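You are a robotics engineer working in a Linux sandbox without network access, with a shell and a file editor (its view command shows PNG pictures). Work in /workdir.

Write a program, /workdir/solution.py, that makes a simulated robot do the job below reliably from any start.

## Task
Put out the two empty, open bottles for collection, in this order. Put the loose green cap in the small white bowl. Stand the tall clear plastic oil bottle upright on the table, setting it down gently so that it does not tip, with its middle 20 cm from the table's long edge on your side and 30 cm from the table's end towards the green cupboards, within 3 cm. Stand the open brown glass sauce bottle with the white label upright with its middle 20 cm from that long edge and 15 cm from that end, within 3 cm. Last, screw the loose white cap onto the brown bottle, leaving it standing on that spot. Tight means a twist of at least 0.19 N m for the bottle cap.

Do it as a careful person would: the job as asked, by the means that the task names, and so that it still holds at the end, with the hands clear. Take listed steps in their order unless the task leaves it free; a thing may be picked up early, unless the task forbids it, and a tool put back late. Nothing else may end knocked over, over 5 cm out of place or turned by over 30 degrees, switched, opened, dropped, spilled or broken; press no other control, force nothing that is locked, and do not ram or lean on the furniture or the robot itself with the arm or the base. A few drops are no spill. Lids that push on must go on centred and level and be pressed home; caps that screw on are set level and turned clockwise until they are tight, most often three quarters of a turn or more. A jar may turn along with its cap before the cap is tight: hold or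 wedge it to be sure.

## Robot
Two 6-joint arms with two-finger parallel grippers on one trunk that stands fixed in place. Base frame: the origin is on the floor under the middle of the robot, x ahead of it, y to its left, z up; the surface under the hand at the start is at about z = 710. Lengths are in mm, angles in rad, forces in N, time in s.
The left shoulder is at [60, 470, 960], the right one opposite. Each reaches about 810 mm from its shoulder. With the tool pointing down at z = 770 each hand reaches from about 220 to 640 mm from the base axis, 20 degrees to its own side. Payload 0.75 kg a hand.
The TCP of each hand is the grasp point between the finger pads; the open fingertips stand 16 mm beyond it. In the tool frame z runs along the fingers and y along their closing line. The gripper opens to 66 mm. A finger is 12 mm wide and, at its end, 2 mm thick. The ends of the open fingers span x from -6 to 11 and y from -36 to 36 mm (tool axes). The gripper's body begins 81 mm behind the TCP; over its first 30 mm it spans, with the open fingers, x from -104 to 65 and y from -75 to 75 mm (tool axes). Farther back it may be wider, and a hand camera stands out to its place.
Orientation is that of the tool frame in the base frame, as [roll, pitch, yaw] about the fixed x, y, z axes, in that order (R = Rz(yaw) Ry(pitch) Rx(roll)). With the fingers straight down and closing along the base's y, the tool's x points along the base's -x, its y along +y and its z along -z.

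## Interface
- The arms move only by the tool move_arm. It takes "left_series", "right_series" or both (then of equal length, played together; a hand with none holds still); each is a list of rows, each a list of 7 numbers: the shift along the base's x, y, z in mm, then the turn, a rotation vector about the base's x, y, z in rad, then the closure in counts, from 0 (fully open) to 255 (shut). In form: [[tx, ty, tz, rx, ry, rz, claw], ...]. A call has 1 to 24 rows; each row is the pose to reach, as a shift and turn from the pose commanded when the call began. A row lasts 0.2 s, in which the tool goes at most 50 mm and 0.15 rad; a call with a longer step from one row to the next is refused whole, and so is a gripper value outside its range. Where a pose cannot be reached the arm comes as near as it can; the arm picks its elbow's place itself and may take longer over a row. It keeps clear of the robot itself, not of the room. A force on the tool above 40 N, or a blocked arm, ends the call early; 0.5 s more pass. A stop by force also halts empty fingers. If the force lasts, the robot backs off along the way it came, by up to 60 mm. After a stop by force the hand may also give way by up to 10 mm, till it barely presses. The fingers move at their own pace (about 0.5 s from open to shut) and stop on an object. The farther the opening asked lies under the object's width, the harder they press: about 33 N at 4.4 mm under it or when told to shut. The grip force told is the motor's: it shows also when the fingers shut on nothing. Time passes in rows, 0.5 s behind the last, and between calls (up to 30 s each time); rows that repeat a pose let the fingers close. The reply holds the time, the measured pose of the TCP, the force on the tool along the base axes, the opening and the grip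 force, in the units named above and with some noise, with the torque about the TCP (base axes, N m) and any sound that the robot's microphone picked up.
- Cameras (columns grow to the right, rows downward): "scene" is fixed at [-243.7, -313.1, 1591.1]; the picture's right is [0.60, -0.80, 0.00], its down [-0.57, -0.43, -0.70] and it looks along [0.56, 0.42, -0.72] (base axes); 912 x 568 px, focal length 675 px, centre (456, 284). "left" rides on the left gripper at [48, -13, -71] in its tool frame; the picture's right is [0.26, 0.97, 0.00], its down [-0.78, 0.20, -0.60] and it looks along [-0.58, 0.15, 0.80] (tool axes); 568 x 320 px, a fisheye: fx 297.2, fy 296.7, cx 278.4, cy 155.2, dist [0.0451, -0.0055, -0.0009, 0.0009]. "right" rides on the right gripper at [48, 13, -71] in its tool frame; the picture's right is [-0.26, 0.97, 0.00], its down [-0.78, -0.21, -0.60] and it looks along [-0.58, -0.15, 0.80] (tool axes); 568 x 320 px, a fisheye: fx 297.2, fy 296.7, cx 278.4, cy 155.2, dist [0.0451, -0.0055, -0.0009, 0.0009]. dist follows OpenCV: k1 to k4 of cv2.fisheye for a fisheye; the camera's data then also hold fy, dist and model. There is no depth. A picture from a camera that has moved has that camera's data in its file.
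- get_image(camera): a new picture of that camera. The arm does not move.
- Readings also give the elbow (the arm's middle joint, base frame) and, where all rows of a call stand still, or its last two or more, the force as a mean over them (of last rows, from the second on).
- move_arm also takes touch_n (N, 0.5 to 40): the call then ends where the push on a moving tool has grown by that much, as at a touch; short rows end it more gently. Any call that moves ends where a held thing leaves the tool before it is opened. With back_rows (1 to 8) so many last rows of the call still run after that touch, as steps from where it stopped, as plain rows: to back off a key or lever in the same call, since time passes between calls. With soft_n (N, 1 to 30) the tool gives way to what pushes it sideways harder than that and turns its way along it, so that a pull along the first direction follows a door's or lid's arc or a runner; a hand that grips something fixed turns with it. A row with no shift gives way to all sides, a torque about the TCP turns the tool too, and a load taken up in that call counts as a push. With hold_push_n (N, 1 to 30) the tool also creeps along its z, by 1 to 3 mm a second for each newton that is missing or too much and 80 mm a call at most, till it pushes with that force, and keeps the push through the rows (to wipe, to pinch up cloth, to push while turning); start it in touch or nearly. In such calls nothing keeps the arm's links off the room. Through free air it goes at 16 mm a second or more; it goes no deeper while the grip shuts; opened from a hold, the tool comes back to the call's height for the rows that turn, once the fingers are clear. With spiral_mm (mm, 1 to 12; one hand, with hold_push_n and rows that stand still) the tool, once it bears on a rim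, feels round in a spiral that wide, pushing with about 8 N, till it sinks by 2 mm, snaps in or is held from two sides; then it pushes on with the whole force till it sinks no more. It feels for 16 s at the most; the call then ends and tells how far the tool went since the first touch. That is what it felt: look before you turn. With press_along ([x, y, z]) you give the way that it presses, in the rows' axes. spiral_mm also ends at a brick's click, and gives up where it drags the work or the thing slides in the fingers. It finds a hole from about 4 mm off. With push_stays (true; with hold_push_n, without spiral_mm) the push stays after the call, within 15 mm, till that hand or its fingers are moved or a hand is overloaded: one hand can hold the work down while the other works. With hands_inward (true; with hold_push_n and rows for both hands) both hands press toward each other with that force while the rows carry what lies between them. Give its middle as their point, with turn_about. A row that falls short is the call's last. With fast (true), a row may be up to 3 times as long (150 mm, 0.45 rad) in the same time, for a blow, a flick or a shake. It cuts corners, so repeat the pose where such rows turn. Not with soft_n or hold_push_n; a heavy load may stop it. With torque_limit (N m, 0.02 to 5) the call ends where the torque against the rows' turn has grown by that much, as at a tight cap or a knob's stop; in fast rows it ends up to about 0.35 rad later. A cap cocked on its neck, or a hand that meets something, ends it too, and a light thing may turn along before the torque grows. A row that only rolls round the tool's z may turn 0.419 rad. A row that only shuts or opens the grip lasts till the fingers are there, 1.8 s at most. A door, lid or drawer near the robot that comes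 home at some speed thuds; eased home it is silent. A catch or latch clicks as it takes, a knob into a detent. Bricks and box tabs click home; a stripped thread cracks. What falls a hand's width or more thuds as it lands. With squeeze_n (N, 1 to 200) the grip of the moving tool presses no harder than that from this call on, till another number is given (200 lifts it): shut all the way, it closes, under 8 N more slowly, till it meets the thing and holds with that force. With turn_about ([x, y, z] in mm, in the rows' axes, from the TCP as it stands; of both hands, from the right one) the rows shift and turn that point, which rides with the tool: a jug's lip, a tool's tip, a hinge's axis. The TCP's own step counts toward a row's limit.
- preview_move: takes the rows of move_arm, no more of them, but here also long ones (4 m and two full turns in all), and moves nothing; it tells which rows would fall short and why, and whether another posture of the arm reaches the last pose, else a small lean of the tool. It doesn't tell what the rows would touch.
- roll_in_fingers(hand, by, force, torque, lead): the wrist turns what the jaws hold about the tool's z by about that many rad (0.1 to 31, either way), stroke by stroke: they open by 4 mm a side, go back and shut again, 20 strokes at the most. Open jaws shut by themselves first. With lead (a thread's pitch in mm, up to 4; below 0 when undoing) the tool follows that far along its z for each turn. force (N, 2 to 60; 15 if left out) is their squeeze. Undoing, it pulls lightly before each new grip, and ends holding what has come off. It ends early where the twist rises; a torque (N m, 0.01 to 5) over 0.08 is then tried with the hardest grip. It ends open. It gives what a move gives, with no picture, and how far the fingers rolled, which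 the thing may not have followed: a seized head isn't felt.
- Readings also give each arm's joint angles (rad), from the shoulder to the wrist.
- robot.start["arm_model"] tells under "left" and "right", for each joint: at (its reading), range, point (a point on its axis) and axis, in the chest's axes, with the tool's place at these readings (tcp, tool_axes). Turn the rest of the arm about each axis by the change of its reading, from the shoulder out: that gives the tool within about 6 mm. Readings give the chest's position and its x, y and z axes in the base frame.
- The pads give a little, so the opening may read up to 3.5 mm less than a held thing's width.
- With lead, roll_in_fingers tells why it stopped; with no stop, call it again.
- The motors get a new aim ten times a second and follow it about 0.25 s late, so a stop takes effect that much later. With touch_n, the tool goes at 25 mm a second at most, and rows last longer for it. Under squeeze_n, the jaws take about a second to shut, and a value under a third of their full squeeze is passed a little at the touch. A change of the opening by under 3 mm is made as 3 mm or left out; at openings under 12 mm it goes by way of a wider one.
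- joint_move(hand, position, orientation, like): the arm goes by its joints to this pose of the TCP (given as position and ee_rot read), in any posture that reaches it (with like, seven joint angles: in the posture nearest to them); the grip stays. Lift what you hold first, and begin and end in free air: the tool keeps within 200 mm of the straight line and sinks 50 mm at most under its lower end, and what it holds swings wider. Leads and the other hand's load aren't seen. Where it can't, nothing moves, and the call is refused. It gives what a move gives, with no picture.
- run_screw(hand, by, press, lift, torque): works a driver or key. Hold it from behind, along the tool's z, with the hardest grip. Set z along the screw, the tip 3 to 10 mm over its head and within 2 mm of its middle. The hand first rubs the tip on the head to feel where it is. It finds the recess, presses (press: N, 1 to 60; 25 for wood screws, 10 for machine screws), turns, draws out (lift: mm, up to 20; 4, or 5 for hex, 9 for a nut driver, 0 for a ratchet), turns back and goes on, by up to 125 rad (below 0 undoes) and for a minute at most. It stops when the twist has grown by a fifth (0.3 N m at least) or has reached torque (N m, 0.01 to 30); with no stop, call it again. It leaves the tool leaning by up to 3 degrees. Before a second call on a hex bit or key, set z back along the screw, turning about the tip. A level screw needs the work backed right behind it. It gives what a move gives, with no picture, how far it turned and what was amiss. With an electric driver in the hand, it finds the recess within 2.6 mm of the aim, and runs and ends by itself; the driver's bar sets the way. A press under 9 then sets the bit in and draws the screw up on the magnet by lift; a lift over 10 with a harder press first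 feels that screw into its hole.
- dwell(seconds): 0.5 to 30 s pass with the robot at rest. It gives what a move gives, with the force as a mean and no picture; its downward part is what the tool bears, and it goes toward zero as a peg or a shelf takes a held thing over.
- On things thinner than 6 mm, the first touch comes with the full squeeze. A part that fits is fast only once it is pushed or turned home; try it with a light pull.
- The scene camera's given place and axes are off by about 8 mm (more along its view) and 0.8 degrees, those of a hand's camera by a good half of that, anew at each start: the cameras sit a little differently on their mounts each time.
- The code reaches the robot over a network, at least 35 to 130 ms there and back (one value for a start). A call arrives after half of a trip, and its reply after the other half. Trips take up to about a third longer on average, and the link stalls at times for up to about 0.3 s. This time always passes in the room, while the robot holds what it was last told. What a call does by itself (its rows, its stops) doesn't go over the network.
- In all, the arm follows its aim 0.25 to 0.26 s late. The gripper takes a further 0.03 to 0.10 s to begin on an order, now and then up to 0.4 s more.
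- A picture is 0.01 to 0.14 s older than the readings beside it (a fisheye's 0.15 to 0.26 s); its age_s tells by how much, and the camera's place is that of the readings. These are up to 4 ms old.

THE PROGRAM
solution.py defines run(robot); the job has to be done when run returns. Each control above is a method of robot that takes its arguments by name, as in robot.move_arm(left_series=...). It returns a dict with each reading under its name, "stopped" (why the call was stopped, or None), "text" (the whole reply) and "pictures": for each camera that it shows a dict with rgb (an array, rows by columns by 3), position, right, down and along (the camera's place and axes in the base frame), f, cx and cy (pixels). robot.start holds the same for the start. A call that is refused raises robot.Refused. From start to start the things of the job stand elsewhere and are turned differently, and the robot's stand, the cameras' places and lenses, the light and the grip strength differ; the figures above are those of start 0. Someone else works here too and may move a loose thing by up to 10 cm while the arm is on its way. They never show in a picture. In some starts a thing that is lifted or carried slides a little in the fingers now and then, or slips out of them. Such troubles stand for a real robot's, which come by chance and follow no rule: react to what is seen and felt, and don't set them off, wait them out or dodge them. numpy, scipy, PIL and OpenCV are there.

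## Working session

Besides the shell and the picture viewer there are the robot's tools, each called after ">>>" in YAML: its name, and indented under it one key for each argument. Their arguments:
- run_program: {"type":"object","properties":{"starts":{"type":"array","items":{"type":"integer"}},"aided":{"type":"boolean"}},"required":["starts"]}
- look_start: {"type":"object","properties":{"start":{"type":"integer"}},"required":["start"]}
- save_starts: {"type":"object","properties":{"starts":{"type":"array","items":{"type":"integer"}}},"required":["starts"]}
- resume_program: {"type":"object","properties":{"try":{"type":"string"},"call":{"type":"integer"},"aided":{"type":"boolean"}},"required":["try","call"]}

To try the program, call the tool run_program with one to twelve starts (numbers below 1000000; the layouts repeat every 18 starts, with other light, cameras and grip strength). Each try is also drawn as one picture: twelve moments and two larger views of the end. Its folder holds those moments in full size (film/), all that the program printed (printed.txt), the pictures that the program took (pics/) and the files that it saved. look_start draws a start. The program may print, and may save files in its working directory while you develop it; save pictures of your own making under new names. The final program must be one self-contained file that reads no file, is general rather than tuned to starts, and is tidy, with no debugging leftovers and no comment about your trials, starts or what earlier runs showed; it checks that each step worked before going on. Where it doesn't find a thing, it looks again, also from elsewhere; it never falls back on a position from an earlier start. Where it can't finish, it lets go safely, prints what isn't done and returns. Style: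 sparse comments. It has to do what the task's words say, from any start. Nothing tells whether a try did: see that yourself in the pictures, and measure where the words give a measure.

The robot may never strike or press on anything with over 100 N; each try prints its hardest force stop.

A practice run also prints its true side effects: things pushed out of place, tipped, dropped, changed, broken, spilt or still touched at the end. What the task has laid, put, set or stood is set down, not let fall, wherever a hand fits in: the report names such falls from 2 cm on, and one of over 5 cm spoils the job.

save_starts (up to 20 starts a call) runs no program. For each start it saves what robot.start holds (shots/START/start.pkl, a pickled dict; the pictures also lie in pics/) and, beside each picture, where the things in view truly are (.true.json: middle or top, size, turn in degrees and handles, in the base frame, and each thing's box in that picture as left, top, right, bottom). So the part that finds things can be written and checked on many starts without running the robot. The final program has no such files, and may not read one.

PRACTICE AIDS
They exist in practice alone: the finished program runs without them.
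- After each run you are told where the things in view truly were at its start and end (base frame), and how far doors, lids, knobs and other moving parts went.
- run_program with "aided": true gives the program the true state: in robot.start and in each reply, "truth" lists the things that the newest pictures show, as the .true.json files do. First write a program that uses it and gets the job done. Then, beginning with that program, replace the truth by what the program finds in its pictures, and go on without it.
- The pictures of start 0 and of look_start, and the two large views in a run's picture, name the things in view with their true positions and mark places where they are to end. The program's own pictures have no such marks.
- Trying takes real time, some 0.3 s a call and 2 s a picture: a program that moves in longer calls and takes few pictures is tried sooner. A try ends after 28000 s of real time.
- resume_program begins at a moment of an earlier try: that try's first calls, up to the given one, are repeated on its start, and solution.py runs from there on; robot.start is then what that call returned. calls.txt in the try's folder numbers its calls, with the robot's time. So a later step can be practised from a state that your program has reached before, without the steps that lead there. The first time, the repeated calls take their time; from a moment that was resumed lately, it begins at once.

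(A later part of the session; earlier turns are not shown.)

```bash
cd /workdir/dev; cat p2_see.py
```

```text
# ---------------------------------------------------------------- finding things

def ramp(value, low, high):
    return np.clip((value - low) / (high - low), 0, 1)


def learn_wood(views):
    """The table's colour in one camera; all other colours are told relative to it."""
    patch = np.array(list(itertools.product(range(320, 520, 10), range(-180, 300, 10), [TABLE_Z])))
    colours = []
    for view in views:
        uv = view.project(patch)
        colours.append(sample(view.chroma, uv)[view.shows(uv)])
    views[0].hand.wood = np.median(np.vstack(colours), 0)


def colour_maps(view):
    """How much each pixel looks like each colour: 0 to 1 for searching, and unbounded for placing edges."""
    red, yellow = np.moveaxis(view.chroma / view.hand.wood, -1, 0).astype(np.float32)
    wood = ramp(red, 0.35, 0.65) * ramp(red, 1.9, 1.5) * ramp(yellow, 0.25, 0.5) * ramp(yellow, 2.2, 1.8)
    light = np.log(view.smooth[..., 1] + 12)
    light -= np.median(light[wood > 0.5]) if (wood > 0.5).sum() > 2000 else np.median(light)
    red_light, blue_light = np.exp(light + view.chroma[..., 0]), np.exp(light + view.chroma[..., 1])
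    return {
        "wood": wood * ramp(light, -1.1, -0.7),
        "white": ramp(red, 0.65, 0.4) * ramp(red, -0.7, -0.4) * ramp(yellow, 0.85, 0.55) * ramp(light, -0.75, -0.4),
        "green": ramp(red, -0.1, -0.6) * ramp(yellow, 0.1, 0.35) * ramp(yellow, 2.0, 1.5),
        "yellow": ramp(red, 0.95, 0.7) * ramp(red, -0.3, 0) * ramp(yellow, 1.3, 1.8),
        "red": ramp(red, 1.25, 1.6) * ramp(light, -0.9, -0.6),
        "brown": ramp(light, -0.35, -0.75) * ramp(red, 0.3, 0.9),
        "greener": (np.exp(light) - red_light) * 1.5,
        "pale": ramp(blue_light / cv2.GaussianBlur(blue_light, (0, 0), 6), 0.9, 1.5),
        "bluer": blue_light,
        "warmer": 0.5 * (red + yellow),
        "lighter": np.exp(light),
        "darker": -np.minimum(np.exp(light), 1.2),
        "any": np.exp(light[..., None] + np.dstack([view.chroma, np.zeros_like(light)])),
    }


def around(radius, height, first=0, last=330, count=12):
    """Points on a circle as (towards the camera, sideways, up); the angles are in degrees."""
    angle = np.radians(np.linspace(first, last, count))
    return np.c_[radius * np.cos(angle), radius * np.sin(angle), np.full(count, height)]


def beside(radius, *heights):
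    return np.array([[0, side * radius, height] for height in heights for side in (1, -1)])


class Shape:
    """A round thing: its bulk as (radius, top) steps, where which colours show (or, with a minus, don't), and its edges.

    An edge is (image, radius, height, kind): "top" is the far rim of a top face, "under" and "over" are the lower and
    upper border of a band on the near side, and a number is the height up to which the outline runs. To be told from
    look-alikes, a share `sure` of the edge points has to fit.
    """

    def __init__(self, name, bulk, colours, edges, sure=0.45):
        self.name, self.bulk, self.colours, self.edges, self.sure = name, np.array(bulk, float), colours, edges, sure

    def likeness(self, view, places, z=TABLE_Z):
        """How well the picture fits the thing standing at each place, and whether it would be in view there."""
        ahead = unit(view.p[:2] - places)
        frames = np.zeros((len(places), 3, 3))
        frames[:, 0, :2], frames[:, 1, :2], frames[:, 2, 2] = ahead, ahead[:, ::-1] * [-1, 1], 1
        feet = np.c_[places, np.full(len(places), z)]
        fit, seen = np.ones(len(places)), np.ones(len(places), bool)
        for colour, points in self.colours:
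            uv = view.project(feet[:, None] + points @ frames)
            shown, value = view.shows(uv), sample(view.colour(colour.strip("-")), uv)
            share = (value * shown).sum(1) / (shown.sum(1) + 1e-6)
            fit *= 1 - share if colour.startswith("-") else share
            seen &= shown.mean(1) > 0.45
        return fit * seen, seen

    def outline(self, eye, foot, axis):
        """Edge points that can be seen from the eye, each with its edge's direction, its way out and its image."""
        front = unit(eye - foot - axis * ((eye - foot) @ axis))
        across, distance = np.cross(axis, front), (eye - foot) @ front
        for image, radius, height, kind in self.edges:
            limit = np.arccos(min(1, radius / distance))
            if kind == "top":
                angle = np.linspace(limit + 0.1, 2 * np.pi - limit - 0.1, 36)
            elif kind in ("under", "over"):
                angle = np.linspace(-0.85 * limit, 0.85 * limit, 14)
            else:
                angle, height = np.repeat([limit, -limit], 7), np.tile(np.linspace(height, kind, 7), 2)[:, None]
            radial = np.cos(angle)[:, None] * front + np.sin(angle)[:, None] * across
            upward = np.tile(axis, (len(angle), 1))
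            along = np.cross(axis, radial) if isinstance(kind, str) else upward
            if kind == "top" or limit > 0.3:
                yield foot + radius * radial + height * axis, along, {"under": -upward, "over": upward}.get(kind, radial), image


GREEN_CAP = Shape("green cap", [(18.5, 18)],
                  [("green", np.vstack([around(13, 18), around(5, 18)])),
                   ("-green", np.vstack([around(26, 18, 90, 270, 7), around(26, 0, -70, 70, 5)]))],
                  [("greener", 17.4, 17, "top"), ("greener", 17.85, 0.2, "under")])
WHITE_CAP = Shape("white cap", [(16, 24)],
                  [("white", np.vstack([around(11.5, 24), around(4, 24)])),
                   ("-white", np.vstack([around(23, 24, 90, 270, 7), around(23, 0, -70, 70, 5)]))],
                  [("bluer", 16.2, 22.1, "top"), ("bluer", 16.5, 0, "under")], sure=0.72)
NEAR_CAP = Shape(WHITE_CAP.name, WHITE_CAP.bulk, WHITE_CAP.colours,
                 [("any", 16.2, 22.1, "top"), ("bluer", 16.5, 0, "under"), ("bluer", 16.45, 9.4, "over"),
                  ("bluer", 16.45, 13.8, "under")])
BOWL = Shape("white bowl", [(45, 45)],
             [("white", np.vstack([around(39, 45), around(28, 45)])), ("-white", around(54, 45, 70, 290))],
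             [("bluer", 45, 45, "top")], sure=0.72)
MORTAR = Shape("mortar", [(85, 140), (65, 240)],
               [("red", around(70, 135, count=24)), ("-red", around(92, 135, 80, 280))], [])
OIL = Shape("oil bottle", [(50, 205), (35, 235), (19, 273)],
            [("yellow", np.vstack([around(36, h, -60, 60, 5) for h in (30, 60, 90)])),
             ("-yellow", beside(56, 30, 60, 90))],
            [("greener", 17.4, 256.7, "over"), ("greener", 17.4, 252.3, "under"), ("greener", 17.9, 253, 256)])
OIL_RING = Shape(OIL.name, OIL.bulk,
                 [("green", around(18, 254.5, -65, 65)), ("-green", np.vstack([beside(25, 253, 256), around(18, 245, -40, 40, 4)]))],
                 OIL.edges)
SAUCE = Shape("sauce bottle", [(42, 100), (19, 155), (16, 205)],
              [("white", np.vstack([around(13.5, h, -50, 50, 5) for h in (171, 176)])),
               ("brown", np.vstack([around(16, h, -55, 55, 5) for h in (125, 140, 155)])),
               ("-brown", beside(26, 135, 150, 165))],
              [("lighter", 13.3, 179.7, "over"), ("lighter", 13.3, 167.3, "under"), ("darker", 12.1, 184, 197),
               ("darker", 14.6, 152, 160)])
NECK = Shape(SAUCE.name, SAUCE.bulk,
             [("pale", around(13.3, 173, -50, 50, 9)),
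              ("-pale", np.vstack([around(15, 157, -50, 50, 9), around(12.4, 188, -50, 50, 9)]))],
             [("bluer", 14.05, 167.3, "under"), ("bluer", 12.4, 179.7, "over"), ("darker", 12.55, 200, "under")], sure=0.72)


def best_place(shape, views, low, high, step, z=TABLE_Z, skip=()):
    """The place between two corners where most pictures show the thing, and the pictures that do."""
    places = np.array(list(itertools.product(*[np.arange(a, b + 0.1, step) for a, b in zip(low, high)])))
    fits, seen = map(np.array, zip(*[shape.likeness(view, places, z) for view in views]))
    votes = (fits - 0.2 * seen).sum(0)
    for place in skip:
        votes[np.linalg.norm(places - place, axis=1) < 5 * step] = 0
    best = votes.argmax()
    return places[best], votes[best], [view for view, fit in zip(views, fits[:, best]) if fit > 0.3]


def fit_edges(shape, views, foot, spread=(20, 20, 3), axis=UP, tips=(), reach=5.0):
    """Slide the thing, and tip it about the given axes, until its edges lie on the pictures'.

    Returns its foot, its axis and the share of the edge points that agree.
    """
    spread = np.r_[spread, [0.3] * len(tips)]
    tips = np.reshape(tips, (-1, 3))
    x = np.zeros(len(spread))
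    for within in (reach, reach / 2, 1.5, 1.0):
        now_foot, now_turn = foot + x[:3], turn(x[3:] @ tips)
        marks, expected = [], 0
        for view in views:
            for points, along, outward, image in shape.outline(view.p, now_foot, now_turn @ axis):
                uv = view.project(points)
                normals = unit(view.project(points + 0.1 * along) - uv)[:, ::-1] * [1, -1]
                normals *= np.sign(((view.project(points + 0.1 * outward) - uv) * normals).sum(1))[:, None]
                pixels = max(2.0, within * view.focal[0] / np.linalg.norm(points[0] - view.p))
                offsets, strength = edge_offsets(view.colour(image), uv, normals, pixels, falling=image != "any")
                shown = view.shows(uv) & view.shows(uv + 3 * normals)
                keep = shown & (strength > 0.06)
                expected += shown.sum()
                marks.append((view, (points[keep] - now_foot) @ now_turn, (uv + normals * offsets[:, None])[keep], normals[keep]))

        def misfit(x):
            tipped = turn(x[3:] @ tips)
            return np.concatenate([((view.project(foot + x[:3] + points @ tipped.T) - uv) * normals).sum(1)
                                   for view, points, uv, normals in marks] + [2 * x / spread])

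        x = robust_fit(misfit, x, (2 * within, within, 1.0), priors=len(x))
    return foot + x[:3], turn(x[3:] @ tips) @ axis, (abs(misfit(x)[:-len(x)]) < 1.5).sum() / max(expected, 12)


def locate(shape, views, low, high, step, z, spread=(20, 20, 3)):
    """The foot of the likeliest candidate whose edges fit as well, or None."""
    rejected = []
    for _ in range(3):
        place, votes, seen = best_place(shape, views, low, high, step, z, rejected)
        if not seen or votes < min(1.2, 0.3 * len(views)):
            break
        foot, agree = fit_edges(shape, seen, np.r_[place, z], spread, reach=min(5, 2 * step))[::2]
        if agree > shape.sure or not shape.edges:
            return foot
        rejected.append(place)
    return None


def find_corner(views):
    """The table's corner on the right of the robot, and the directions along its end and its long edge."""
    def contrast(view, points, inward):
        inner, outer = view.project(points + 8 * inward), view.project(points - 8 * inward)
        shown = view.shows(inner) & view.shows(outer)
        return (sample(view.colour("wood"), inner) - sample(view.colour("wood"), outer)) * shown, shown

    def search(positions, span, inward, along):
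        points = positions[:, None, None] * inward + span[:, None] * along + TABLE_Z * UP
        steps, shown = np.sum([contrast(view, points, inward) for view in views], 0).sum(-1)
        return positions[(steps / (shown + 30)).argmax()]

    def directions(angle):
        return turn([0, 0, angle]).T[:2]

    ahead, left = directions(0)
    x = np.array([search(np.arange(60.0, 420, 3), np.arange(-150.0, 400, 10), ahead, left),
                  search(np.arange(-520.0, -60, 3), np.arange(320.0, 700, 10), left, ahead), 0])
    for reach in (10, 5, 3):
        marks = []
        for view, (k, length) in itertools.product(views, ((0, 650), (1, 450))):
            inward, along = directions(x[2])[[k, 1 - k]]
            points = np.r_[x[:2], TABLE_Z] + np.arange(10.0, length, 10)[:, None] * along
            uv = view.project(points)
            normals = unit(view.project(points + along) - uv)[:, ::-1] * [1, -1]
            normals *= np.sign(((view.project(points - inward) - uv) * normals).sum(1))[:, None]
            offsets, strength = edge_offsets(view.colour("warmer"), uv, normals, reach, falling=True)
            keep = (contrast(view, points, inward)[0] > 0.3) & (strength > 0.15) & ((view.p - points[0]) @ inward > 0)
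            marks += [(*spot[:2], k) for spot in view.on_plane(uv + normals * offsets[:, None], TABLE_Z)[keep]]
        marks = np.reshape(marks, (-1, 3))
        edge = marks[:, 2].astype(int)
        if np.bincount(edge, minlength=2).min() < 15:
            return None
        x = robust_fit(lambda x: ((marks[:, :2] - x[:2]) * directions(x[2])[edge, :2]).sum(1), x, (reach, 3, 2))
    return x[:2] - 2.0, directions(x[2])[:, :2]
```

```bash
cd /workdir/dev; cat p3_job.py
```

```text
# ---------------------------------------------------------------- room to move

SAFE_Z = 1055.0
REACH = 585.0
PLATE_X, PLATE_Z = 176.0, 830.0

# The hand as balls (x, y, z, radius) in the tool's axes; a finger's y counts from its pad.
FINGER_BALLS = np.array([[3, 2, 9, 6], [4, 6, -6, 10], [4, 12, -25, 15], [4, 19, -50, 22], [4, 20, -75, 24]], float)
BODY_BALLS = np.array([[0, -50, -105, 28], [0, -20, -105, 28], [0, 20, -105, 28], [0, 50, -105, 28], [46, 0, -80, 24],
                       [-45, 0, -115, 30], [-80, 0, -108, 28], [0, 0, -150, 42], [0, 0, -200, 46]], float)


def overhead(hand, p, R):
    """The place high above, drawn in towards the shoulder as far as the reach demands."""
    top = np.r_[p[:2], max(p[2], SAFE_Z)]
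    span = top - WRIST * R[:, 2] - hand.shoulder
    excess = np.linalg.norm(span[:2]) - np.sqrt((REACH - 10) ** 2 - span[2] ** 2)
    return top - max(excess, 0) * np.r_[unit(span[:2]), 0]


def gap_between(bodies, obstacles):
    """The least gap between (x, y, bottom, radius) and (x, y, top, radius) cylinders."""
    apart = np.linalg.norm(bodies[:, None, :2] - obstacles[:, :2], axis=-1) - bodies[:, None, 3] - obstacles[:, 3]
    return np.maximum(apart, bodies[:, None, 2] - obstacles[:, 2]).min(initial=500)


def crowding(gap):
    return np.inf if gap < 2 else (max(35 - gap, 0) / 10) ** 2


def awkwardness(hand, p, R, opening, obstacles):
    """How badly a pose suits the arm: close to something, at the end of its reach, or with a straight wrist."""
    wrist = p - WRIST * R[:, 2]
    span = wrist - hand.shoulder
    reach = np.linalg.norm(span)
    if not 220 < reach < REACH + 10:
        return np.inf
    elbow = hand.shoulder + span / 2 + unit(UP - span * span[2] / reach ** 2) * np.sqrt(305 ** 2 - reach ** 2 / 4)
    fingers = FINGER_BALLS + [0, opening / 2, 0, 0]
    balls = np.vstack([fingers, fingers * [1, -1, 1, 1], BODY_BALLS])
    balls[:, :3] = p + balls[:, :3] @ R.T
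    balls = np.vstack([balls, np.c_[np.linspace(wrist, elbow, 7)[1:], np.full(6, 48)]])
    balls[:, 2] -= balls[:, 3]
    plate = np.maximum(balls[:, 0] - balls[:, 3] - PLATE_X, balls[:, 2] - PLATE_Z).min()
    bend = np.arccos(np.clip(unit(wrist - elbow) @ R[:, 2], -1, 1))
    return (crowding(min(gap_between(balls, obstacles), plate)) + (max(reach - REACH + 20, 0) / 15) ** 2
            + 12 * max(0.35 - bend, 0))


class Hold(namedtuple("Hold", "looks height point width opening leans slant gaps lift")):
    """How a thing is taken: the height on its axis that comes to a point of the tool, and the way in."""

    def tcp(self, foot, R):
        return foot + self.height * UP - R @ self.point

    def way_out(self, R):
        slant = min(self.slant, np.pi / 2 - np.arcsin(-R[2, 0]))
        return R @ [np.sin(slant), 0, -np.cos(slant)]


TOP_LEANS = (0, -0.25, 0.25, -0.45, 0.45, -0.7, 0.7)
SIDE_LEANS = (0.6, 0.75, 0.45, 0.9, 1.05, 1.2, 1.35)
HOLDS = {
    GREEN_CAP: Hold(GREEN_CAP, 12, (3, 0, 9), 36, 62, TOP_LEANS, 0.3, (130, 50, 0), 54),
    WHITE_CAP: Hold(NEAR_CAP, 15, (0.5, 0, 9), 31, 58, TOP_LEANS, 0.3, (130, 50, 0), 20),
    OIL: Hold(OIL_RING, 262, (3, 0, 1), 30, 66, SIDE_LEANS, 0.75, (150, 95, 50, 20, 0), 20),
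    SAUCE: Hold(SAUCE, 175, (3, 0, 0), 27, 66, SIDE_LEANS, 0.75, (150, 95, 50, 20, 0), 20),
}
ON_BOTTLE = HOLDS[WHITE_CAP]._replace(slant=0, gaps=(40, 20, 0))


# ---------------------------------------------------------------- the job

THINGS = (GREEN_CAP, BOWL, OIL, SAUCE, WHITE_CAP)
SPOTS = {OIL: (200, 300), SAUCE: (200, 150)}
BOWL_FLOOR, CAP_SEAT, BOTTLE_MOUTH = 7.0, 184.0, 200.0
TIGHT = 0.23
UNWOUND, WOUND = -2.75, 2.95

# Places of the hand (x, y, heading, lean, roll) from which its camera overlooks the table.
OUTLOOKS = {
    "left": [(300, 80, -0.2, 0, 0), (330, 130, 0, -0.45, 0), (420, 200, 0, -0.35, -0.6), (380, 330, 0, -0.35, 0),
             (330, 270, -0.5, 0, 0), (350, 160, -0.3, 0.5, 0), (330, 40, -0.2, 0.55, 0), (300, 200, 0, -0.2, 1.2),
             (260, 340, 0, -0.25, 0)],
    "right": [(300, -80, 0.2, 0, 0), (330, -110, 0, -0.45, 0), (410, -180, 0, -0.33, -0.6), (370, -230, 0, -0.4, 0),
              (330, -270, 0.4, 0.1, 0), (320, -280, 0.2, 0.45, 0), (350, -140, 0.2, 0.5, 0), (300, -200, 0, -0.2, -1.2),
              (280, -130, -0.3, 0.1, 0)],
}


def unhindered(stopped):
    if stopped:
        raise Trouble(f"a move was cut short ({stopped})")


def on_table(place, height=0.0):
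    return np.r_[place[:2], TABLE_Z + height]


def apart(a, b):
    return np.linalg.norm(a[:2] - b[:2])


class Job:
    def __init__(self, robot):
        self.robot = robot
        self.hands = [Hand(robot, "left"), Hand(robot, "right")]
        self.active = self.hands[1]
        self.feet, self.spots, self.overview, self.corner = {}, {}, [], None
        self.held = self.hold = self.held_foot = self.origin = self.exit = None
        self.tried, self.sunk, self.turned, self.tight = [], 0.0, 0.0, False

    # ---- getting about

    def obstacles(self, *but):
        standing = [shape for shape in self.feet if shape not in but and not self.is_put_on(shape)]
        return np.reshape([(*self.feet[shape][:2], TABLE_Z + top, radius)
                           for shape in standing for radius, top in shape.bulk], (-1, 4))

    def rise(self, hand):
        way, self.exit = self.exit, None
        if way is not None:
            hand.move(hand.p + way, speed=80)
        if hand.p[2] < SAFE_Z - 25:
            unhindered(hand.move(overhead(hand, hand.p, hand.R)))

    def park(self, hand):
        self.rise(hand)
        unhindered(hand.swing(np.array([260, hand.outward * 400, 1080]), tool_axes()))

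    def travel(self, hand, p, R):
        """Go there over the top of everything, with the other hand out of the way."""
        if self.active is not hand:
            self.park(self.active)
        self.active = hand
        self.rise(hand)
        low = p[2] < SAFE_Z - 25
        unhindered(hand.swing(overhead(hand, p, R) if low else p, R))
        if low:
            unhindered(hand.move(p, R))

    # ---- knowing where things are

    def is_put_on(self, shape):
        """Whether a cap lies in the bowl or sits on the bottle."""
        if shape not in self.feet:
            return False
        if shape is GREEN_CAP:
            return BOWL in self.feet and apart(self.feet[shape], self.feet[BOWL]) < 28
        return shape is WHITE_CAP and self.feet[shape][2] > TABLE_Z + 100

    def outlook(self, hand, x, y, heading, lean, roll):
        self.travel(hand, np.array([x, y, SAFE_Z - 10]), tool_axes(heading, lean, roll))
        return hand.look()

    def survey(self, offset):
        return [self.outlook(hand, x - offset, y + offset * hand.outward, *rest)
                for hand in self.hands for x, y, *rest in OUTLOOKS[hand.side]]

    def get_bearings(self):
        """Calibrate the arms, and find the table's corner and everything on the table."""
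        for hand in self.hands:
            hand.anchor()
        views = []
        for offset in (0, 25, 50):
            views += self.survey(offset)
            misfit = calibrate(self.hands, views)
            for hand in self.hands:
                hand.read(self.robot.dwell(seconds=0.5))
                learn_wood([view for view in views if view.hand is hand])
            for view in views:
                view.maps = view.clear = None
            self.corner = find_corner(views)
            if misfit < 1.2 and self.corner and not self.find_all(views[-len(OUTLOOKS["left"] + OUTLOOKS["right"]):]):
                self.overview = list(zip(views, OUTLOOKS["left"] + OUTLOOKS["right"]))
                self.spots = {shape: self.corner[0] + spot @ self.corner[1] for shape, spot in SPOTS.items()}
                return
        raise Trouble("the table's corner and the things on it were not all found")

    def find_all(self, views):
        """Search the whole table. Returns the things that were not found."""
        missing = []
        for shape in (MORTAR, *THINGS):
            foot, height = locate(shape, views, self.corner[0], self.corner[0] + [560, 800], 6, TABLE_Z), 0
            if foot is None and shape is WHITE_CAP and SAUCE in self.feet:
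                neck, height = self.feet[SAUCE][:2], CAP_SEAT
                foot = neck if self.is_put_on(shape) else locate(shape, views, neck - 12, neck + 12, 3, TABLE_Z + height)
            if foot is not None:
                self.feet[shape] = on_table(foot, height)
            elif shape is not MORTAR:
                missing.append(shape)
        return missing

    def search(self):
        for offset in (0, 30, 60):
            missing = self.find_all(self.survey(offset))
            if not missing:
                return
        for shape in missing:
            del self.feet[shape]
        raise Trouble(f"the {missing[0].name} was not found standing on the table")

    def in_place(self, wanted):
        """Check from the best outlooks that the wanted things, and others in view, are still where they were."""
        chosen = set()
        for shape in wanted:
            ring = np.vstack([around(radius, height) for radius in (20, 90) for height in (0, shape.bulk[-1, 1])])
            shown = [view.shows(view.project(self.feet[shape] + ring)).mean() + 0.1 * (view.hand is self.active)
                     for view, _ in self.overview]
            chosen.update(np.argsort(shown)[-3:])
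        order = sorted(chosen, key=lambda k: (self.overview[k][0].hand is not self.active, k))
        views = [self.outlook(self.overview[k][0].hand, *self.overview[k][1]) for k in order]
        for shape in THINGS:
            foot = self.feet[shape]
            _, votes, seen = best_place(shape, views, foot[:2] - 15, foot[:2] + 15, 3, foot[2])
            if not seen and not self.is_put_on(shape) and (shape in wanted or votes < -0.5):
                return False
        return True

    def spot(self, shape, view, foot, within=24):
        """The foot of a thing that a close picture shows near its expected place, or None."""
        trials = [(*best_place(shape, [view], foot[:2] - within, foot[:2] + within, 3, z), z)
                  for z in foot[2] + np.arange(-9, 10, 3)]
        place, votes, seen, z = max(trials, key=lambda trial: trial[1] - 0.01 * abs(trial[3] - foot[2]))
        if not seen:
            return None
        found, _, agree = fit_edges(shape, seen, np.r_[place, z])
        return found if agree > 0.4 else None

    # ---- choosing how to hold things

    def stance(self, hand, shape, foot, lean, depth, *but):
        """The cost and the tool's axes of the best way to hold a thing there, and to come and go from that depth."""
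        hold, obstacles = HOLDS[shape], self.obstacles(shape, *but)
        azimuth = np.arctan2(*(foot - hand.shoulder)[1::-1])
        options = []
        for offset in np.arange(-2.6, 2.7, 0.2) if hold.height < 50 else np.arange(-0.8, 0.9, 0.2):
            R = tool_axes(azimuth + offset, lean)
            way = hold.tcp(foot, R) + np.linspace(0, depth, 5)[:, None] * hold.way_out(R)
            way = np.vstack([way, np.linspace(way[-1], overhead(hand, way[-1], R), 6)[1:]])
            cost = max(awkwardness(hand, p, R, hold.opening, obstacles) for p in way) + abs(offset)
            cost += sum(1.5 for side, p, old in self.tried
                        if side == hand.side and apart(p, foot) < 20 and np.linalg.norm(rotvec(R @ old.T)) < 0.12)
            options.append((cost, R, way))
        for cost, R, way in sorted(options, key=lambda option: option[0])[:6]:
            if cost < np.inf and all(hand.posture(p, R) is not None for p in way[[0, 4, -1]]):
                return cost, R
        return np.inf, None

    def plan(self, shape, goal, *but):
        """The hand, and the tool's axes for taking the thing and for putting it at the goal; or None."""
        hold, plans = HOLDS[shape], []
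        for hand, (rank, lean) in itertools.product(self.hands, enumerate(hold.leans)):
            cost, take = self.stance(hand, shape, self.feet[shape], lean, hold.gaps[0])
            if cost < np.inf:
                more, put = self.stance(hand, shape, goal, lean, hold.gaps[1], *but)
                plans.append((cost + more + 0.4 * rank + 0.3 * (hand is not self.active), hand, take, put))
        cost, *plan = min(plans, key=lambda plan: plan[0], default=[np.inf])
        if cost == np.inf:
            raise Trouble(f"there is no room to take the {shape.name} and put it down")
        return plan

    def route(self, hand, goal, put, *but):
        """Feet and tool axes, in short stages, along the lowest clear way to the goal."""
        start, obstacles, routes = self.foot_in(hand), self.obstacles(self.held, *but), []
        spin, aside = rotvec(put @ hand.R.T), np.cross(UP, unit(goal - start))
        for extra, detour in itertools.product((0, 40, 100, 200), (0, -35, 35, -70, 70, -110, 110, -160, 160)):
            t = np.linspace(0, 1, int((apart(goal, start) + abs(detour)) / 40 + np.linalg.norm(spin) / 1.5) + 3)
            feet = [on_table(start + (goal - start) * k + aside * detour * np.sin(np.pi * k), self.hold.lift + extra)
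                    for k in t]
            poses = [(foot, turn(spin * k) @ hand.R) for foot, k in zip(feet, t)]
            load = np.c_[feet, np.full(len(t), self.held.bulk[0, 0])]
            cost = max(awkwardness(hand, self.tcp_for(foot, R), R, hand.opening, obstacles) for foot, R in poses)
            cost += crowding(gap_between(load[1:-1], obstacles) + 5) + extra / 15 + abs(detour) / 60
            cost += 10 * np.any((load[1:, :2] - self.corner[0]) @ self.corner[1].T < 45)
            routes.append((cost, poses))
        cost, poses = min(routes, key=lambda route: route[0])
        if cost == np.inf:
            raise Trouble(f"there is no clear way for the {self.held.name}")
        return poses

    # ---- handling things

    def foot_in(self, hand):
        return hand.p + hand.R @ self.held_foot - self.sunk * UP

    def tcp_for(self, foot, R):
        return foot + self.sunk * UP - R @ self.held_foot

    def take(self, hand, shape, R, hold=None):
        self.hold = hold or HOLDS[shape]
        self.tried.append((hand.side, self.feet[shape], R))
        self.travel(hand, self.hold.tcp(self.feet[shape], R) + self.hold.gaps[0] * self.hold.way_out(R), R)
        hand.grip(self.hold.opening)
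        self.close_on(hand, shape, R, self.hold.gaps[1:])

    def close_on(self, hand, shape, R, gaps=()):
        """Close in on a thing, looking again at every stage, and grip it."""
        hold, foot, level = self.hold, self.feet[shape], self.feet[shape][2]
        out = hold.way_out(R)
        for gap in gaps + (0, 0, 0):
            foot = self.spot(hold.looks, hand.look(), foot)
            if foot is None:
                raise Trouble(f"the {shape.name} is not seen where it was")
            foot[2] = np.clip(foot[2], level - 11, level + 11)
            self.feet[shape] = np.r_[foot[:2], level]
            miss = R.T @ (hold.tcp(foot, R) - hand.p)
            if np.all(abs(miss) < [1.5 if shape is WHITE_CAP else 2.5, 2, 2.5]):
                break
            self.exit = (min(hold.gaps[0], 95) - gap) * out
            if gap or np.linalg.norm(miss) > 8:
                unhindered(hand.move(hold.tcp(foot, R) + gap * out, R, speed=100 if gap else 60))
            if not gap:
                hand.settle(hold.tcp(foot, R), R, 1.2)
        self.held_foot, self.sunk = hand.R.T @ (foot - hand.p), foot[2] - level
        hand.grip(0)
        if abs(hand.opening - hold.width) > 6:
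            raise Trouble(f"the fingers did not close on the {shape.name}")
        self.held, self.origin = shape, (self.feet[shape], R, hand.twist())
        self.check_hold(hand)

    def check_hold(self, hand, stopped=None):
        """Feel and see that the thing is still firmly in the fingers, and note how it sits there. Returns the picture."""
        shape, hold = self.held, self.hold
        self.feet[shape] = on_table(self.foot_in(hand), CAP_SEAT * (hold is ON_BOTTLE))
        if hand.opening < hold.width - 8:
            self.held = None
            raise Trouble(f"the {shape.name} slipped out of the fingers")
        unhindered(stopped)
        view, foot = hand.look(), hand.p + hand.R @ self.held_foot
        fitted, _, agree = fit_edges(hold.looks, [view], foot, (6, 6, 6))
        if agree > (0.8 if shape is GREEN_CAP else 0.55):
            foot = fitted
        if hold.looks.likeness(view, foot[None, :2], foot[2])[0][0] < 0.2:
            raise Trouble(f"the {shape.name} has slid in the fingers")
        self.held_foot = hand.R.T @ (foot - hand.p)
        if hold.tcp(foot, hand.R)[2] < hand.p[2] - 7:
            raise Trouble(f"the {shape.name} is sliding out of the fingers")
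        return view

    def carry(self, hand, poses):
        for foot, R in poses:
            view = self.check_hold(hand, hand.move(self.tcp_for(foot, R), R, speed=90))
        return view

    def lower(self, hand, foot):
        """Step down to where the held thing should come to rest, and on until it does. Returns its height over there."""
        target = self.tcp_for(foot, hand.R)
        if hand.p[2] - target[2] > 60:
            unhindered(hand.move(target + 40 * UP, speed=90))
        slow = 0
        while slow < 3 and hand.p[2] > target[2] - 14:
            z = hand.p[2]
            step = np.clip((z - target[2] - 15) / 3, 2.5, 8)
            if hand.shift(np.r_[0.7 * (target - hand.p)[:2], -step], rest=0, slack=0.7):
                break
            slow = slow + 1 if z - hand.p[2] < 0.7 else 0
        return hand.p[2] - target[2]

    def set_down(self, hand, foot):
        for _ in range(3):
            if self.lower(hand, foot) < (6 if self.hold.height > 50 else 10):
                return
            self.check_hold(hand)
        raise Trouble(f"the {self.held.name} does not come down")

    def let_go(self, hand, wide=True):
        """Stop pressing, and open the fingers a little before opening them wide."""
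        self.feet[self.held] = on_table(self.foot_in(hand), CAP_SEAT * (self.hold is ON_BOTTLE))
        hand.strain(np.zeros(6))
        hand.grip(self.hold.width + 8)
        if wide:
            hand.grip(self.hold.opening)
        self.held, self.exit = None, min(self.hold.gaps[0], 95) * self.hold.way_out(hand.R)

    def step_back(self, hand):
        way, self.exit = self.exit, None
        unhindered(hand.move(hand.p + way, speed=70))
        return hand.look()

    def recover(self):
        """Set down whatever is held, where it came from if something is in the way, and get clear."""
        hand = self.active
        if self.held and self.hold is not ON_BOTTLE:
            foot, room = self.foot_in(hand), 0 if self.hold.height > 50 else 30
            if gap_between(np.array([[*on_table(foot), self.held.bulk[0, 0]]]), self.obstacles(self.held)) < room:
                place, R, twist = self.origin
                hand.shift(15 * UP)
                hand.twist_to(twist)
                foot = np.r_[place[:2], self.foot_in(hand)[2]]
                hand.move(self.tcp_for(foot, R), R, speed=90)
            if self.lower(hand, on_table(foot)) > 10 and self.hold.height < 50:
                self.lower(hand, on_table(foot))
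        if self.held:
            self.let_go(hand)
        elif hand.opening < 50:
            hand.grip(56)
        self.rise(hand)

    # ---- the steps

    def cap_into_bowl(self):
        hand, take, put = self.plan(GREEN_CAP, on_table(self.feet[BOWL], BOWL_FLOOR), BOWL)
        self.take(hand, GREEN_CAP, take)
        view = self.carry(hand, self.route(hand, self.feet[BOWL], put, BOWL))
        for _ in range(3):
            bowl = self.spot(BOWL, view, self.feet[BOWL])
            if bowl is None:
                raise Trouble("the white bowl is not seen where it was")
            self.feet[BOWL] = on_table(bowl)
            if apart(bowl, self.feet[GREEN_CAP]) < 6:
                break
            view = self.carry(hand, [(on_table(bowl, self.hold.lift), put)])
        self.set_down(hand, on_table(self.feet[BOWL], BOWL_FLOOR))
        self.let_go(hand, wide=False)
        cap = self.spot(GREEN_CAP, self.step_back(hand), on_table(self.feet[GREEN_CAP], BOWL_FLOOR))
        if cap is None:
            raise Trouble("the green cap is not seen in the bowl")
        self.feet[GREEN_CAP] = on_table(cap)

    def stand(self, shape, place):
        goal = on_table(place)
        hand, take, put = self.plan(shape, goal)
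        self.take(hand, shape, take)
        self.carry(hand, self.route(hand, goal, put))
        self.set_down(hand, goal)
        self.let_go(hand)
        foot = self.spot(self.hold.looks, self.step_back(hand), self.feet[shape])
        if foot is None:
            raise Trouble(f"the {shape.name} is not seen standing where it was put")
        self.feet[shape] = on_table(foot)

    def stand_on_spot(self, shape):
        """Stand a bottle on its spot, or first clear away what lies there."""
        for other in (WHITE_CAP, SAUCE):
            room = shape.bulk[0, 0] + other.bulk[0, 0] + 8
            if other is not shape and not self.is_put_on(other) and apart(self.feet[other], self.spots[shape]) < room:
                return self.move_aside(other)
        return self.stand(shape, self.spots[shape])

    def screwing_hand(self):
        return min(self.hands, key=lambda hand: apart(hand.shoulder, self.spots[SAUCE]))

    def move_aside(self, shape):
        """Put a thing on the nearest place that is free, off the spots and easy to take it from."""
        taken = np.vstack([self.obstacles(shape), [(*spot, TABLE_Z + 200, 50) for spot in self.spots.values()]])
        places = [on_table(self.corner[0] + place @ self.corner[1])
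                  for place in itertools.product(range(60, 460, 20), range(60, 400, 20))]
        for place in sorted(places, key=lambda place: apart(place, self.feet[shape])):
            if gap_between(np.array([[*place, shape.bulk[0, 0]]]), taken) > 40 and self.stance(
                    self.screwing_hand(), shape, place, HOLDS[shape].leans[0], HOLDS[shape].gaps[0])[0] < 8:
                return self.stand(shape, place)
        raise Trouble(f"there is no free place for the {shape.name}")

    def screw_on(self):
        hand = self.screwing_hand()
        if self.is_put_on(WHITE_CAP):
            azimuth = np.arctan2(*(self.feet[SAUCE] - hand.shoulder)[1::-1])
            self.take(hand, WHITE_CAP, tool_axes(azimuth - UNWOUND), ON_BOTTLE)
        else:
            cost, take = self.stance(hand, WHITE_CAP, self.feet[WHITE_CAP], 0, HOLDS[WHITE_CAP].gaps[0])
            if cost == np.inf:
                return self.move_aside(WHITE_CAP)
            self.take(hand, WHITE_CAP, take)
            self.seat_cap(hand, take)
        tight = self.tighten(hand)
        self.let_go(hand)
        cap = self.spot(NEAR_CAP, self.step_back(hand), self.feet[WHITE_CAP])
        if cap is None:
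            self.feet[WHITE_CAP] = on_table(self.feet[SAUCE])
            raise Trouble("the white cap is not seen on the bottle")
        self.feet[SAUCE], self.feet[WHITE_CAP], self.tight = on_table(cap), on_table(cap, CAP_SEAT), tight

    def find_neck(self, hand, view):
        """Place the sauce bottle by the part of its neck that shows beyond the held cap."""
        view.hide(hand.p + hand.R @ self.held_foot + np.vstack([around(18.5, -0.7), around(18.5, 24)]))
        neck = self.feet[SAUCE][:2]
        foot = locate(NECK, [view], neck - 15, neck + 15, 1.5, TABLE_Z + self.sunk, (10, 10, 0.3))
        if foot is None:
            raise Trouble("the sauce bottle is not seen where it was")
        self.feet[SAUCE] = on_table(foot)

    def seat_cap(self, hand, R):
        """Bring the held cap over the bottle, unwind the wrist, and let the cap down over the mouth."""
        def over_mouth(height):
            return on_table(self.feet[SAUCE], BOTTLE_MOUTH + height)

        way = [on_table(self.feet[WHITE_CAP], height) for height in (20, 120, BOTTLE_MOUTH + 35)] + [over_mouth(35)]
        self.find_neck(hand, self.carry(hand, [(foot, R) for foot in way]))
        hand.anchor()
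        R = R @ turn([0, 0, UNWOUND - hand.twist()])
        self.check_hold(hand, hand.twist_to(UNWOUND))
        for nudge in np.vstack([np.zeros((2, 3)), around(0.9, 0, 0, 720, 6), around(1.6, 0, 36, 612, 5)]):
            for height in (22, 11):
                hand.settle(self.tcp_for(over_mouth(height), R), R, 2.5, tries=4)
                view = self.check_hold(hand)
                self.find_neck(hand, view)
            axis = fit_edges(NEAR_CAP, [view], hand.p + hand.R @ self.held_foot, (3, 3, 3), tips=[hand.R[:, 1]])[1]
            if np.linalg.norm(axis[:2]) > 0.1:
                raise Trouble("the white cap has tipped in the fingers")
            if self.lower(hand, on_table(self.feet[SAUCE] + nudge, CAP_SEAT)) < 7:
                self.hold, self.turned = ON_BOTTLE, 0.0
                return
            self.check_hold(hand, hand.shift(22 * UP, speed=50))
        raise Trouble("the white cap did not go over the bottle's mouth")

    def regrip(self, hand):
        self.let_go(hand)
        unhindered(hand.twist_to(UNWOUND))
        self.close_on(hand, WHITE_CAP, tool_axes(np.arctan2(-hand.R[0, 1], hand.R[1, 1])))

    def tighten(self, hand):
        """Turn the cap while pressing the bottle onto the table, which keeps it from turning along.

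        The cap is tight when it stops the wrist at the set torque twice running.
        """
        stops = 0
        for _ in range(16):
            sunk_in = hand.p[2] < self.tcp_for(on_table(hand.p, CAP_SEAT), hand.R)[2] - 10
            if hand.twist() > WOUND - 0.45 or sunk_in:
                self.regrip(hand)
            before, loose = hand.twist(), self.turned < 3.3 and not stops
            hand.lean_on(17 if loose else 23)
            step = 0.2 if loose else 0.1
            angles = np.arange(step, min(1.25 if loose else 0.85, WOUND - before), step)
            stopped = hand.play([(hand.aim_p, hand.aim_R @ turn([0, 0, angle])) for angle in angles], torque_limit=TIGHT)
            gained = hand.twist() - before
            self.turned += gained
            if hand.opening < self.hold.width - 8:
                self.check_hold(hand)
            if stopped and "torque" in stopped:
                stops = stops + 1 if gained < 0.45 else 1
            elif not stopped:
                stops = 0
            if stops == 2:
                return True
        return False

    def undone(self):
        """The steps still to do, each with its words, its action and the things it needs."""
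        def stands(shape):
            return shape in self.feet and shape in self.spots and apart(self.feet[shape], self.spots[shape]) < 17

        steps = [(self.is_put_on(GREEN_CAP), "put the green cap in the bowl", self.cap_into_bowl, (GREEN_CAP, BOWL)),
                 (stands(OIL), "stand the oil bottle on its spot", lambda: self.stand_on_spot(OIL), (OIL,)),
                 (stands(SAUCE), "stand the sauce bottle on its spot", lambda: self.stand_on_spot(SAUCE), (SAUCE,)),
                 (self.tight, "screw the white cap tight", self.screw_on, (WHITE_CAP, SAUCE))]
        return [step for done, *step in steps if not done]

    def work(self):
        self.get_bearings()
        for _ in range(16):
            if not self.undone():
                break
            try:
                self.undone()[0][1]()
                if self.in_place(self.undone()[0][2] if self.undone() else (BOWL, OIL, SAUCE)):
                    continue
            except (Trouble, self.robot.Refused) as trouble:
                print(f"Trouble: {trouble}.")
                self.recover()
            self.search()


def run(robot):
    job = Job(robot)
    try:
        job.work()
    except (Trouble, robot.Refused) as trouble:
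        print(f"Stopping: {trouble}.")
    try:
        job.recover()
        job.park(job.active)
    except (Trouble, robot.Refused) as trouble:
        print(f"The hand could not be parked: {trouble}.")
    undone = [words for words, *_ in job.undone()]
    print("Not done: " + "; ".join(undone) + "." if undone else "All steps are done.")
```

```bash
cd /workdir/dev; cat devlog.py devjob.py mk.sh off.py lg.sh v3.py; ls; ls ..
```

```text
# ======== dev only
import pickle, time
np.set_printoptions(precision=1, suppress=True, linewidth=170)
DEV = dict(views=[], truth=None, f=None, robot=None, t=0)
def note(*a):
    if DEV['f'] is None: DEV['f'] = open('notes.txt', 'w')
    print('%6.1f' % DEV['t'], *a, file=DEV['f'], flush=True)
_look, _read = Hand.look, Hand.read
def _dev_look(self):
    r = self.robot.get_image(camera=self.side)
    pic = r['pictures'][self.side]
    DEV['views'].append(dict(side=self.side, pic=pic, q=self.q, opening=self.opening, truth=r.get('truth'), t=DEV['t'],
                             je=self.joint_error.copy(), me=self.mount_error.copy(), n=self.robot._n))
    if r.get('truth'): DEV['truth'].update({t['name']: t for t in r['truth']})
    return View(self, pic)
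def _dev_read(self, reply):
    DEV['t'] = reply['time']; DEV['reply'] = reply
    if DEV['truth'] is None: DEV['truth'] = {}
    if reply.get('truth'): DEV['truth'].update({t['name']: t for t in reply['truth']})
    if reply.get('stopped'): note('STOPPED', self.side, reply['stopped'])
    extra = [l for l in reply['text'].split('\n') if not l.startswith(('left_', 'right_', 'time', 'chest', 'left joints', 'right joints', 'stops so far', 'stopped in', 'head pan'))]
    if extra: note('TEXT', extra)
    return _read(self, reply)
Hand.look, Hand.read = _dev_look, _dev_read
def dump(robot):
    pickle.dump(dict(views=DEV['views'], start=dict(robot.start)), open('log.pkl', 'wb'))
def true(name): return np.array(DEV['truth'][name]['centre'])
def resume(robot, run):
    d = pickle.load(open(f'/workdir/runs/{run}/log.pkl', 'rb'))
    now = robot.start
    robot.start = d['start']
    hands = Hand(robot, 'left'), Hand(robot, 'right')
    reply = robot.dwell(seconds=0.5)
    for h in hands:
        View(h, d['start']['pictures'][h.side])
        v = [v for v in d['views'] if v['side'] == h.side][-1]
        h.joint_error, h.mount_error = v['je'], v['me']
        h.read(reply); h.claw = 255 if reply[h.side + '_grasp_force'] > 3 else int(255 * (1 - h.opening / 66))
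    return hands
def tr(*names):
    return ' '.join('%s %s y%.0f t%d' % (n[:6], np.array(DEV['truth'][n]['centre']).astype(int), DEV['truth'][n]['yaw'], DEV['truth'][n]['tilt']) for n in names)
def st(h, tag, p=None): note(tag, h.p, '' if p is None else h.p - p, 'F', h.force, 'T', (h.torque * 100).round(), 'w', h.opening, 'q6 %.3f' % h.q[5])
NAMES = {'green cap': ('lid', 9), 'white bowl': ('small bowl', 22), 'oil bottle': ('sunflower oil bottle', 136), 'sauce bottle': ('fish sauce bottle', 100), 'white cap': ('bottle cap', 12), 'mortar': ('wooden mortar', 84)}
def tfoot(shape):
    n, h = NAMES[shape.name]; t = (DEV['truth'] or {}).get(n)
    if t is None: return np.full(3, np.nan)
    return np.array(t['centre']) - [0, 0, h]
def tinfo(shape):
    t = (DEV['truth'] or {}).get(NAMES[shape.name][0])
    return '' if t is None else 'true %s yaw %.0f tilt %.0f' % (np.array(t['centre']), t['yaw'], t['tilt'])
def wrap(cls, name, after):
    f = getattr(cls, name)
    def g(self, *a, **k):
        try: r = f(self, *a, **k)
        except Exception as e:
            if not getattr(e, 'noted', 0): e.noted = 1; note('EXC', name, repr(e), 'call', self.robot._n)
            raise
        after(self, r, *a, **k); return r
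    setattr(cls, name, g)
def _feet(s): return ' | '.join('%s %s e%s' % (k.name[:7], v[:2].round(), (v - tfoot(k))[:2].round()) for k, v in s.feet.items())
wrap(Job, 'get_bearings', lambda s, r: note('BEARINGS', s.corner[0], 'yaw %.2f' % np.degrees(s.corner[1][0, 1]), _feet(s)))
wrap(Job, 'in_place', lambda s, r, w: note('IN_PLACE', r, [x.name for x in w], 'call', s.robot._n))
wrap(Job, 'search', lambda s, r: note('SEARCHED', 'call', s.robot._n, _feet(s)))
wrap(Job, 'regrip', lambda s, r, h: note('REGRIPPED', 'call', s.robot._n))
wrap(Job, 'tighten', lambda s, r, h: note('TIGHT', r, 'turned %.2f' % s.turned))
wrap(Job, 'screw_on', lambda s, r: None)
wrap(Job, 'spot', lambda s, r, shape, view, foot, *a, **k: note('  spot v%d' % (len(DEV['views']) - 1), shape.name, r, 'err', None if r is None else r - tfoot(shape), 'fit', DEV.get('agree'), tinfo(shape)))
wrap(Job, 'plan', lambda s, r, shape, goal, *b: note('PLAN', shape.name, r[0].side, 'lean %.2f' % -np.arcsin(r[1][2, 0]), 'headings %.2f %.2f' % tuple(np.arctan2(-R[0, 1], R[1, 1]) for R in r[1:])))
wrap(Job, 'route', lambda s, r, *a: note('ROUTE', [tuple(int(x) for x in f) for f, _ in r]))
wrap(Job, 'check_hold', lambda s, r, h, *a: note('  hold v%d' % (len(DEV['views']) - 1), s.held.name, 'pt', s.held_foot + HOLDS[s.held].height * h.R[2], 'w', h.opening, 'foot', h.p + h.R @ s.held_foot, 'err', h.p + h.R @ s.held_foot - tfoot(s.held), 'fit', DEV.get('agree'), tinfo(s.held)))
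wrap(Job, 'take', lambda s, r, h, shape, *a: note('TOOK', shape.name, 'call', s.robot._n))
wrap(Job, 'lower', lambda s, r, h, foot: note('LOWERED %.1f' % r, h.p, 'F', h.force, 'call', s.robot._n))
wrap(Job, 'let_go', lambda s, r, h, *a, **k: note('RELEASED', 'call', s.robot._n))
wrap(Job, 'recover', lambda s, r: note('RECOVERED', 'call', s.robot._n))
wrap(Hand, 'lean_on', lambda s, r, n: st(s, '  lean %d' % n))
def _after_play(h, r, poses, **k):
    if 'torque_limit' in k:
        st(h, '  twist')
        if h.robot.start.get('truth'): h.look(); note('     ', tinfo(WHITE_CAP), tinfo(SAUCE))
wrap(Hand, 'play', _after_play)
wrap(Job, 'find_neck', lambda s, r, h, v: note('  neck', s.feet[SAUCE][:2], 'fit', DEV.get('agree'), 'cap-neck', (s.foot_in(s.active) - s.feet[SAUCE]), 'true', tfoot(WHITE_CAP) - tfoot(SAUCE)))
wrap(Job, 'find_all', lambda s, r, v: note('FIND_ALL missing', [x.name for x in r]))
_fit = fit_edges
def fit_edges(*a, **k):
    r = _fit(*a, **k); DEV['agree'] = round(float(r[2]), 2)
    if k.get('tips'): note('  tip %.1f deg' % np.degrees(np.linalg.norm(r[1][:2])))
    return r
_calibrate = calibrate
def calibrate(hands, views):
    r = _calibrate(hands, views); note('misfit %.2f' % r); return r
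_run = run
def run(robot):
    try: _run(robot)
    finally: note('END call', robot._n, 'cpu %.0f' % time.process_time()); dump(robot)
#!/bin/sh
cd /workdir/dev; cat p1_core.py p2_see.py p3_job.py devlog.py devjob.py "$@" > ../solution.py; python -c "import ast;ast.parse(open('/workdir/solution.py').read())"
import pickle,glob,os,sys
exec(open('/workdir/dev/p1_core.py').read())
for _p in ('p2_see.py','p3_job.py'):
    if os.path.exists('/workdir/dev/'+_p): exec(open('/workdir/dev/'+_p).read())
np.set_printoptions(precision=1,suppress=True,linewidth=170)
class Fake: pass
def load(run,ncal=18,recal=False):
    d=pickle.load(open(f'/workdir/runs/{run}/log.pkl','rb')); rb=Fake(); rb.start=d['start']
    H={s:Hand(rb,s) for s in ('left','right')}
    for s in H: View(H[s],rb.start['pictures'][s])
    V=[]
    for v in d['views']:
        h=H[v['side']]; h.q=v['q']; h.opening=v['opening']; w=View(h,v['pic']); w.truth={t['name']:t for t in v['truth'] or []}; w.t=v['t']; w.n=v['n']; V.append(w)
    cache=f'/workdir/runs/{run}/cal.pkl'
    last={v['side']:v for v in d['views']}
    if not recal and all(np.any(v['je']) for v in last.values()) and len(last)==2:
        for s in H: H[s].joint_error,H[s].mount_error=last[s]['je'],last[s]['me']
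    elif os.path.exists(cache) and not recal:
        for s,(a,b) in pickle.load(open(cache,'rb')).items(): H[s].joint_error,H[s].mount_error=a,b
    else:
        print('misfit',calibrate(list(H.values()),V[:ncal])); pickle.dump({s:(h.joint_error,h.mount_error) for s,h in H.items()},open(cache,'wb'))
    for v in V: v.place()
    T={t['name']:np.array(t.get('centre',t.get('top'))) for t in d['start'].get('truth') or []}
    return H,V,T
def circle(c,r,z,n=40):
    a=np.linspace(0,2*np.pi,n); return np.c_[c[0]+r*np.cos(a),c[1]+r*np.sin(a),np.full(n,z)]
def draw(im,uv,col,k=1):
    cv2.polylines(im,[(((uv+.5)*k-.5)*16).astype(np.int32)],False,col,1,cv2.LINE_AA,4)
def tile(ims,cols,path='/tmp/a.png',k=1):
    ims=list(ims)+[np.zeros_like(ims[0])]*(-len(ims)%cols)
    W=np.vstack([np.hstack(ims[i:i+cols]) for i in range(0,len(ims),cols)])
    cv2.imwrite(path,cv2.resize(W,None,fx=k,fy=k,interpolation=cv2.INTER_AREA)[...,::-1])
def scatter(x,y,title='',c=None,w=280,h=220,line=False):
    im=np.full((h,w,3),255,np.uint8); x=np.asarray(x,float); y=np.asarray(y,float)
    x0,x1,y0,y1=x.min(),x.max()+1e-9,y.min(),y.max()+1e-9
    X=lambda v:(10+(v-x0)/(x1-x0)*(w-20)); Y=lambda v:(h-25-(v-y0)/(y1-y0)*(h-50))
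    if x0<0<x1: cv2.line(im,(int(X(0)),20),(int(X(0)),h-20),(200,200,200))
    if y0<0<y1: cv2.line(im,(0,int(Y(0))),(w,int(Y(0))),(200,200,200))
    for i in range(len(x)):
        t=i/len(x) if c is None else c[i]
        cv2.circle(im,(int(X(x[i])),int(Y(y[i]))),2,(int(255*t),60,int(255*(1-t))),-1)
    cv2.putText(im,title,(3,13),0,.42,(0,0,0)); cv2.putText(im,'x %.3g..%.3g y %.3g..%.3g'%(x0,x1,y0,y1),(3,h-6),0,.42,(0,0,0))
    cv2.rectangle(im,(0,0),(w-1,h-1),(0,0,0)); return im
#!/bin/sh
# usage: lg.sh run pattern-from pattern-to
grep -v "head pan" /workdir/runs/$1/notes.txt | sed 's/stopped in row/row/; s/(the readings.*//; s/; the commanded.*//; s/  */ /g' | cut -c1-${W:-175} | sed -n "/$2/,/$3/{p;/$3/q}"
from off import *
ims=[]
for run,idx in eval(sys.argv[1]):
    H,V,T=load(run)
    for i in idx:
        im=V[i].rgb.copy(); cv2.putText(im,f'{run[-2:]} v{i} t{V[i].t:.0f}',(4,16),0,.55,(0,255,255),2); ims.append(im)
tile(ims,int(sys.argv[2]),k=float(sys.argv[3]))
base.py
boxfit.py
c1.py
c10.py
c11.py
c12.py
c13.py
c14.py
c15.py
c16.py
c2.py
c3.py
c4.py
c5.py
c6.py
c7.py
c8.py
c9.py
cam.py
cov.py
devjob.py
devlog.py
e1.py
e2.py
e3.py
e4.py
e5.py
e6.py
fing.py
lg.sh
mk.sh
off.py
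p1_core.py
p1_core_v020.py
p1_core_v1.py
p2_see.py
p2_see_v020.py
p3_job.py
p3_job_v020.py
sfm.py
sid.py
tips.py
v1.py
v2.py
v3.py
dev
pics
runs
shots
solution.py
start0
tab.py
```

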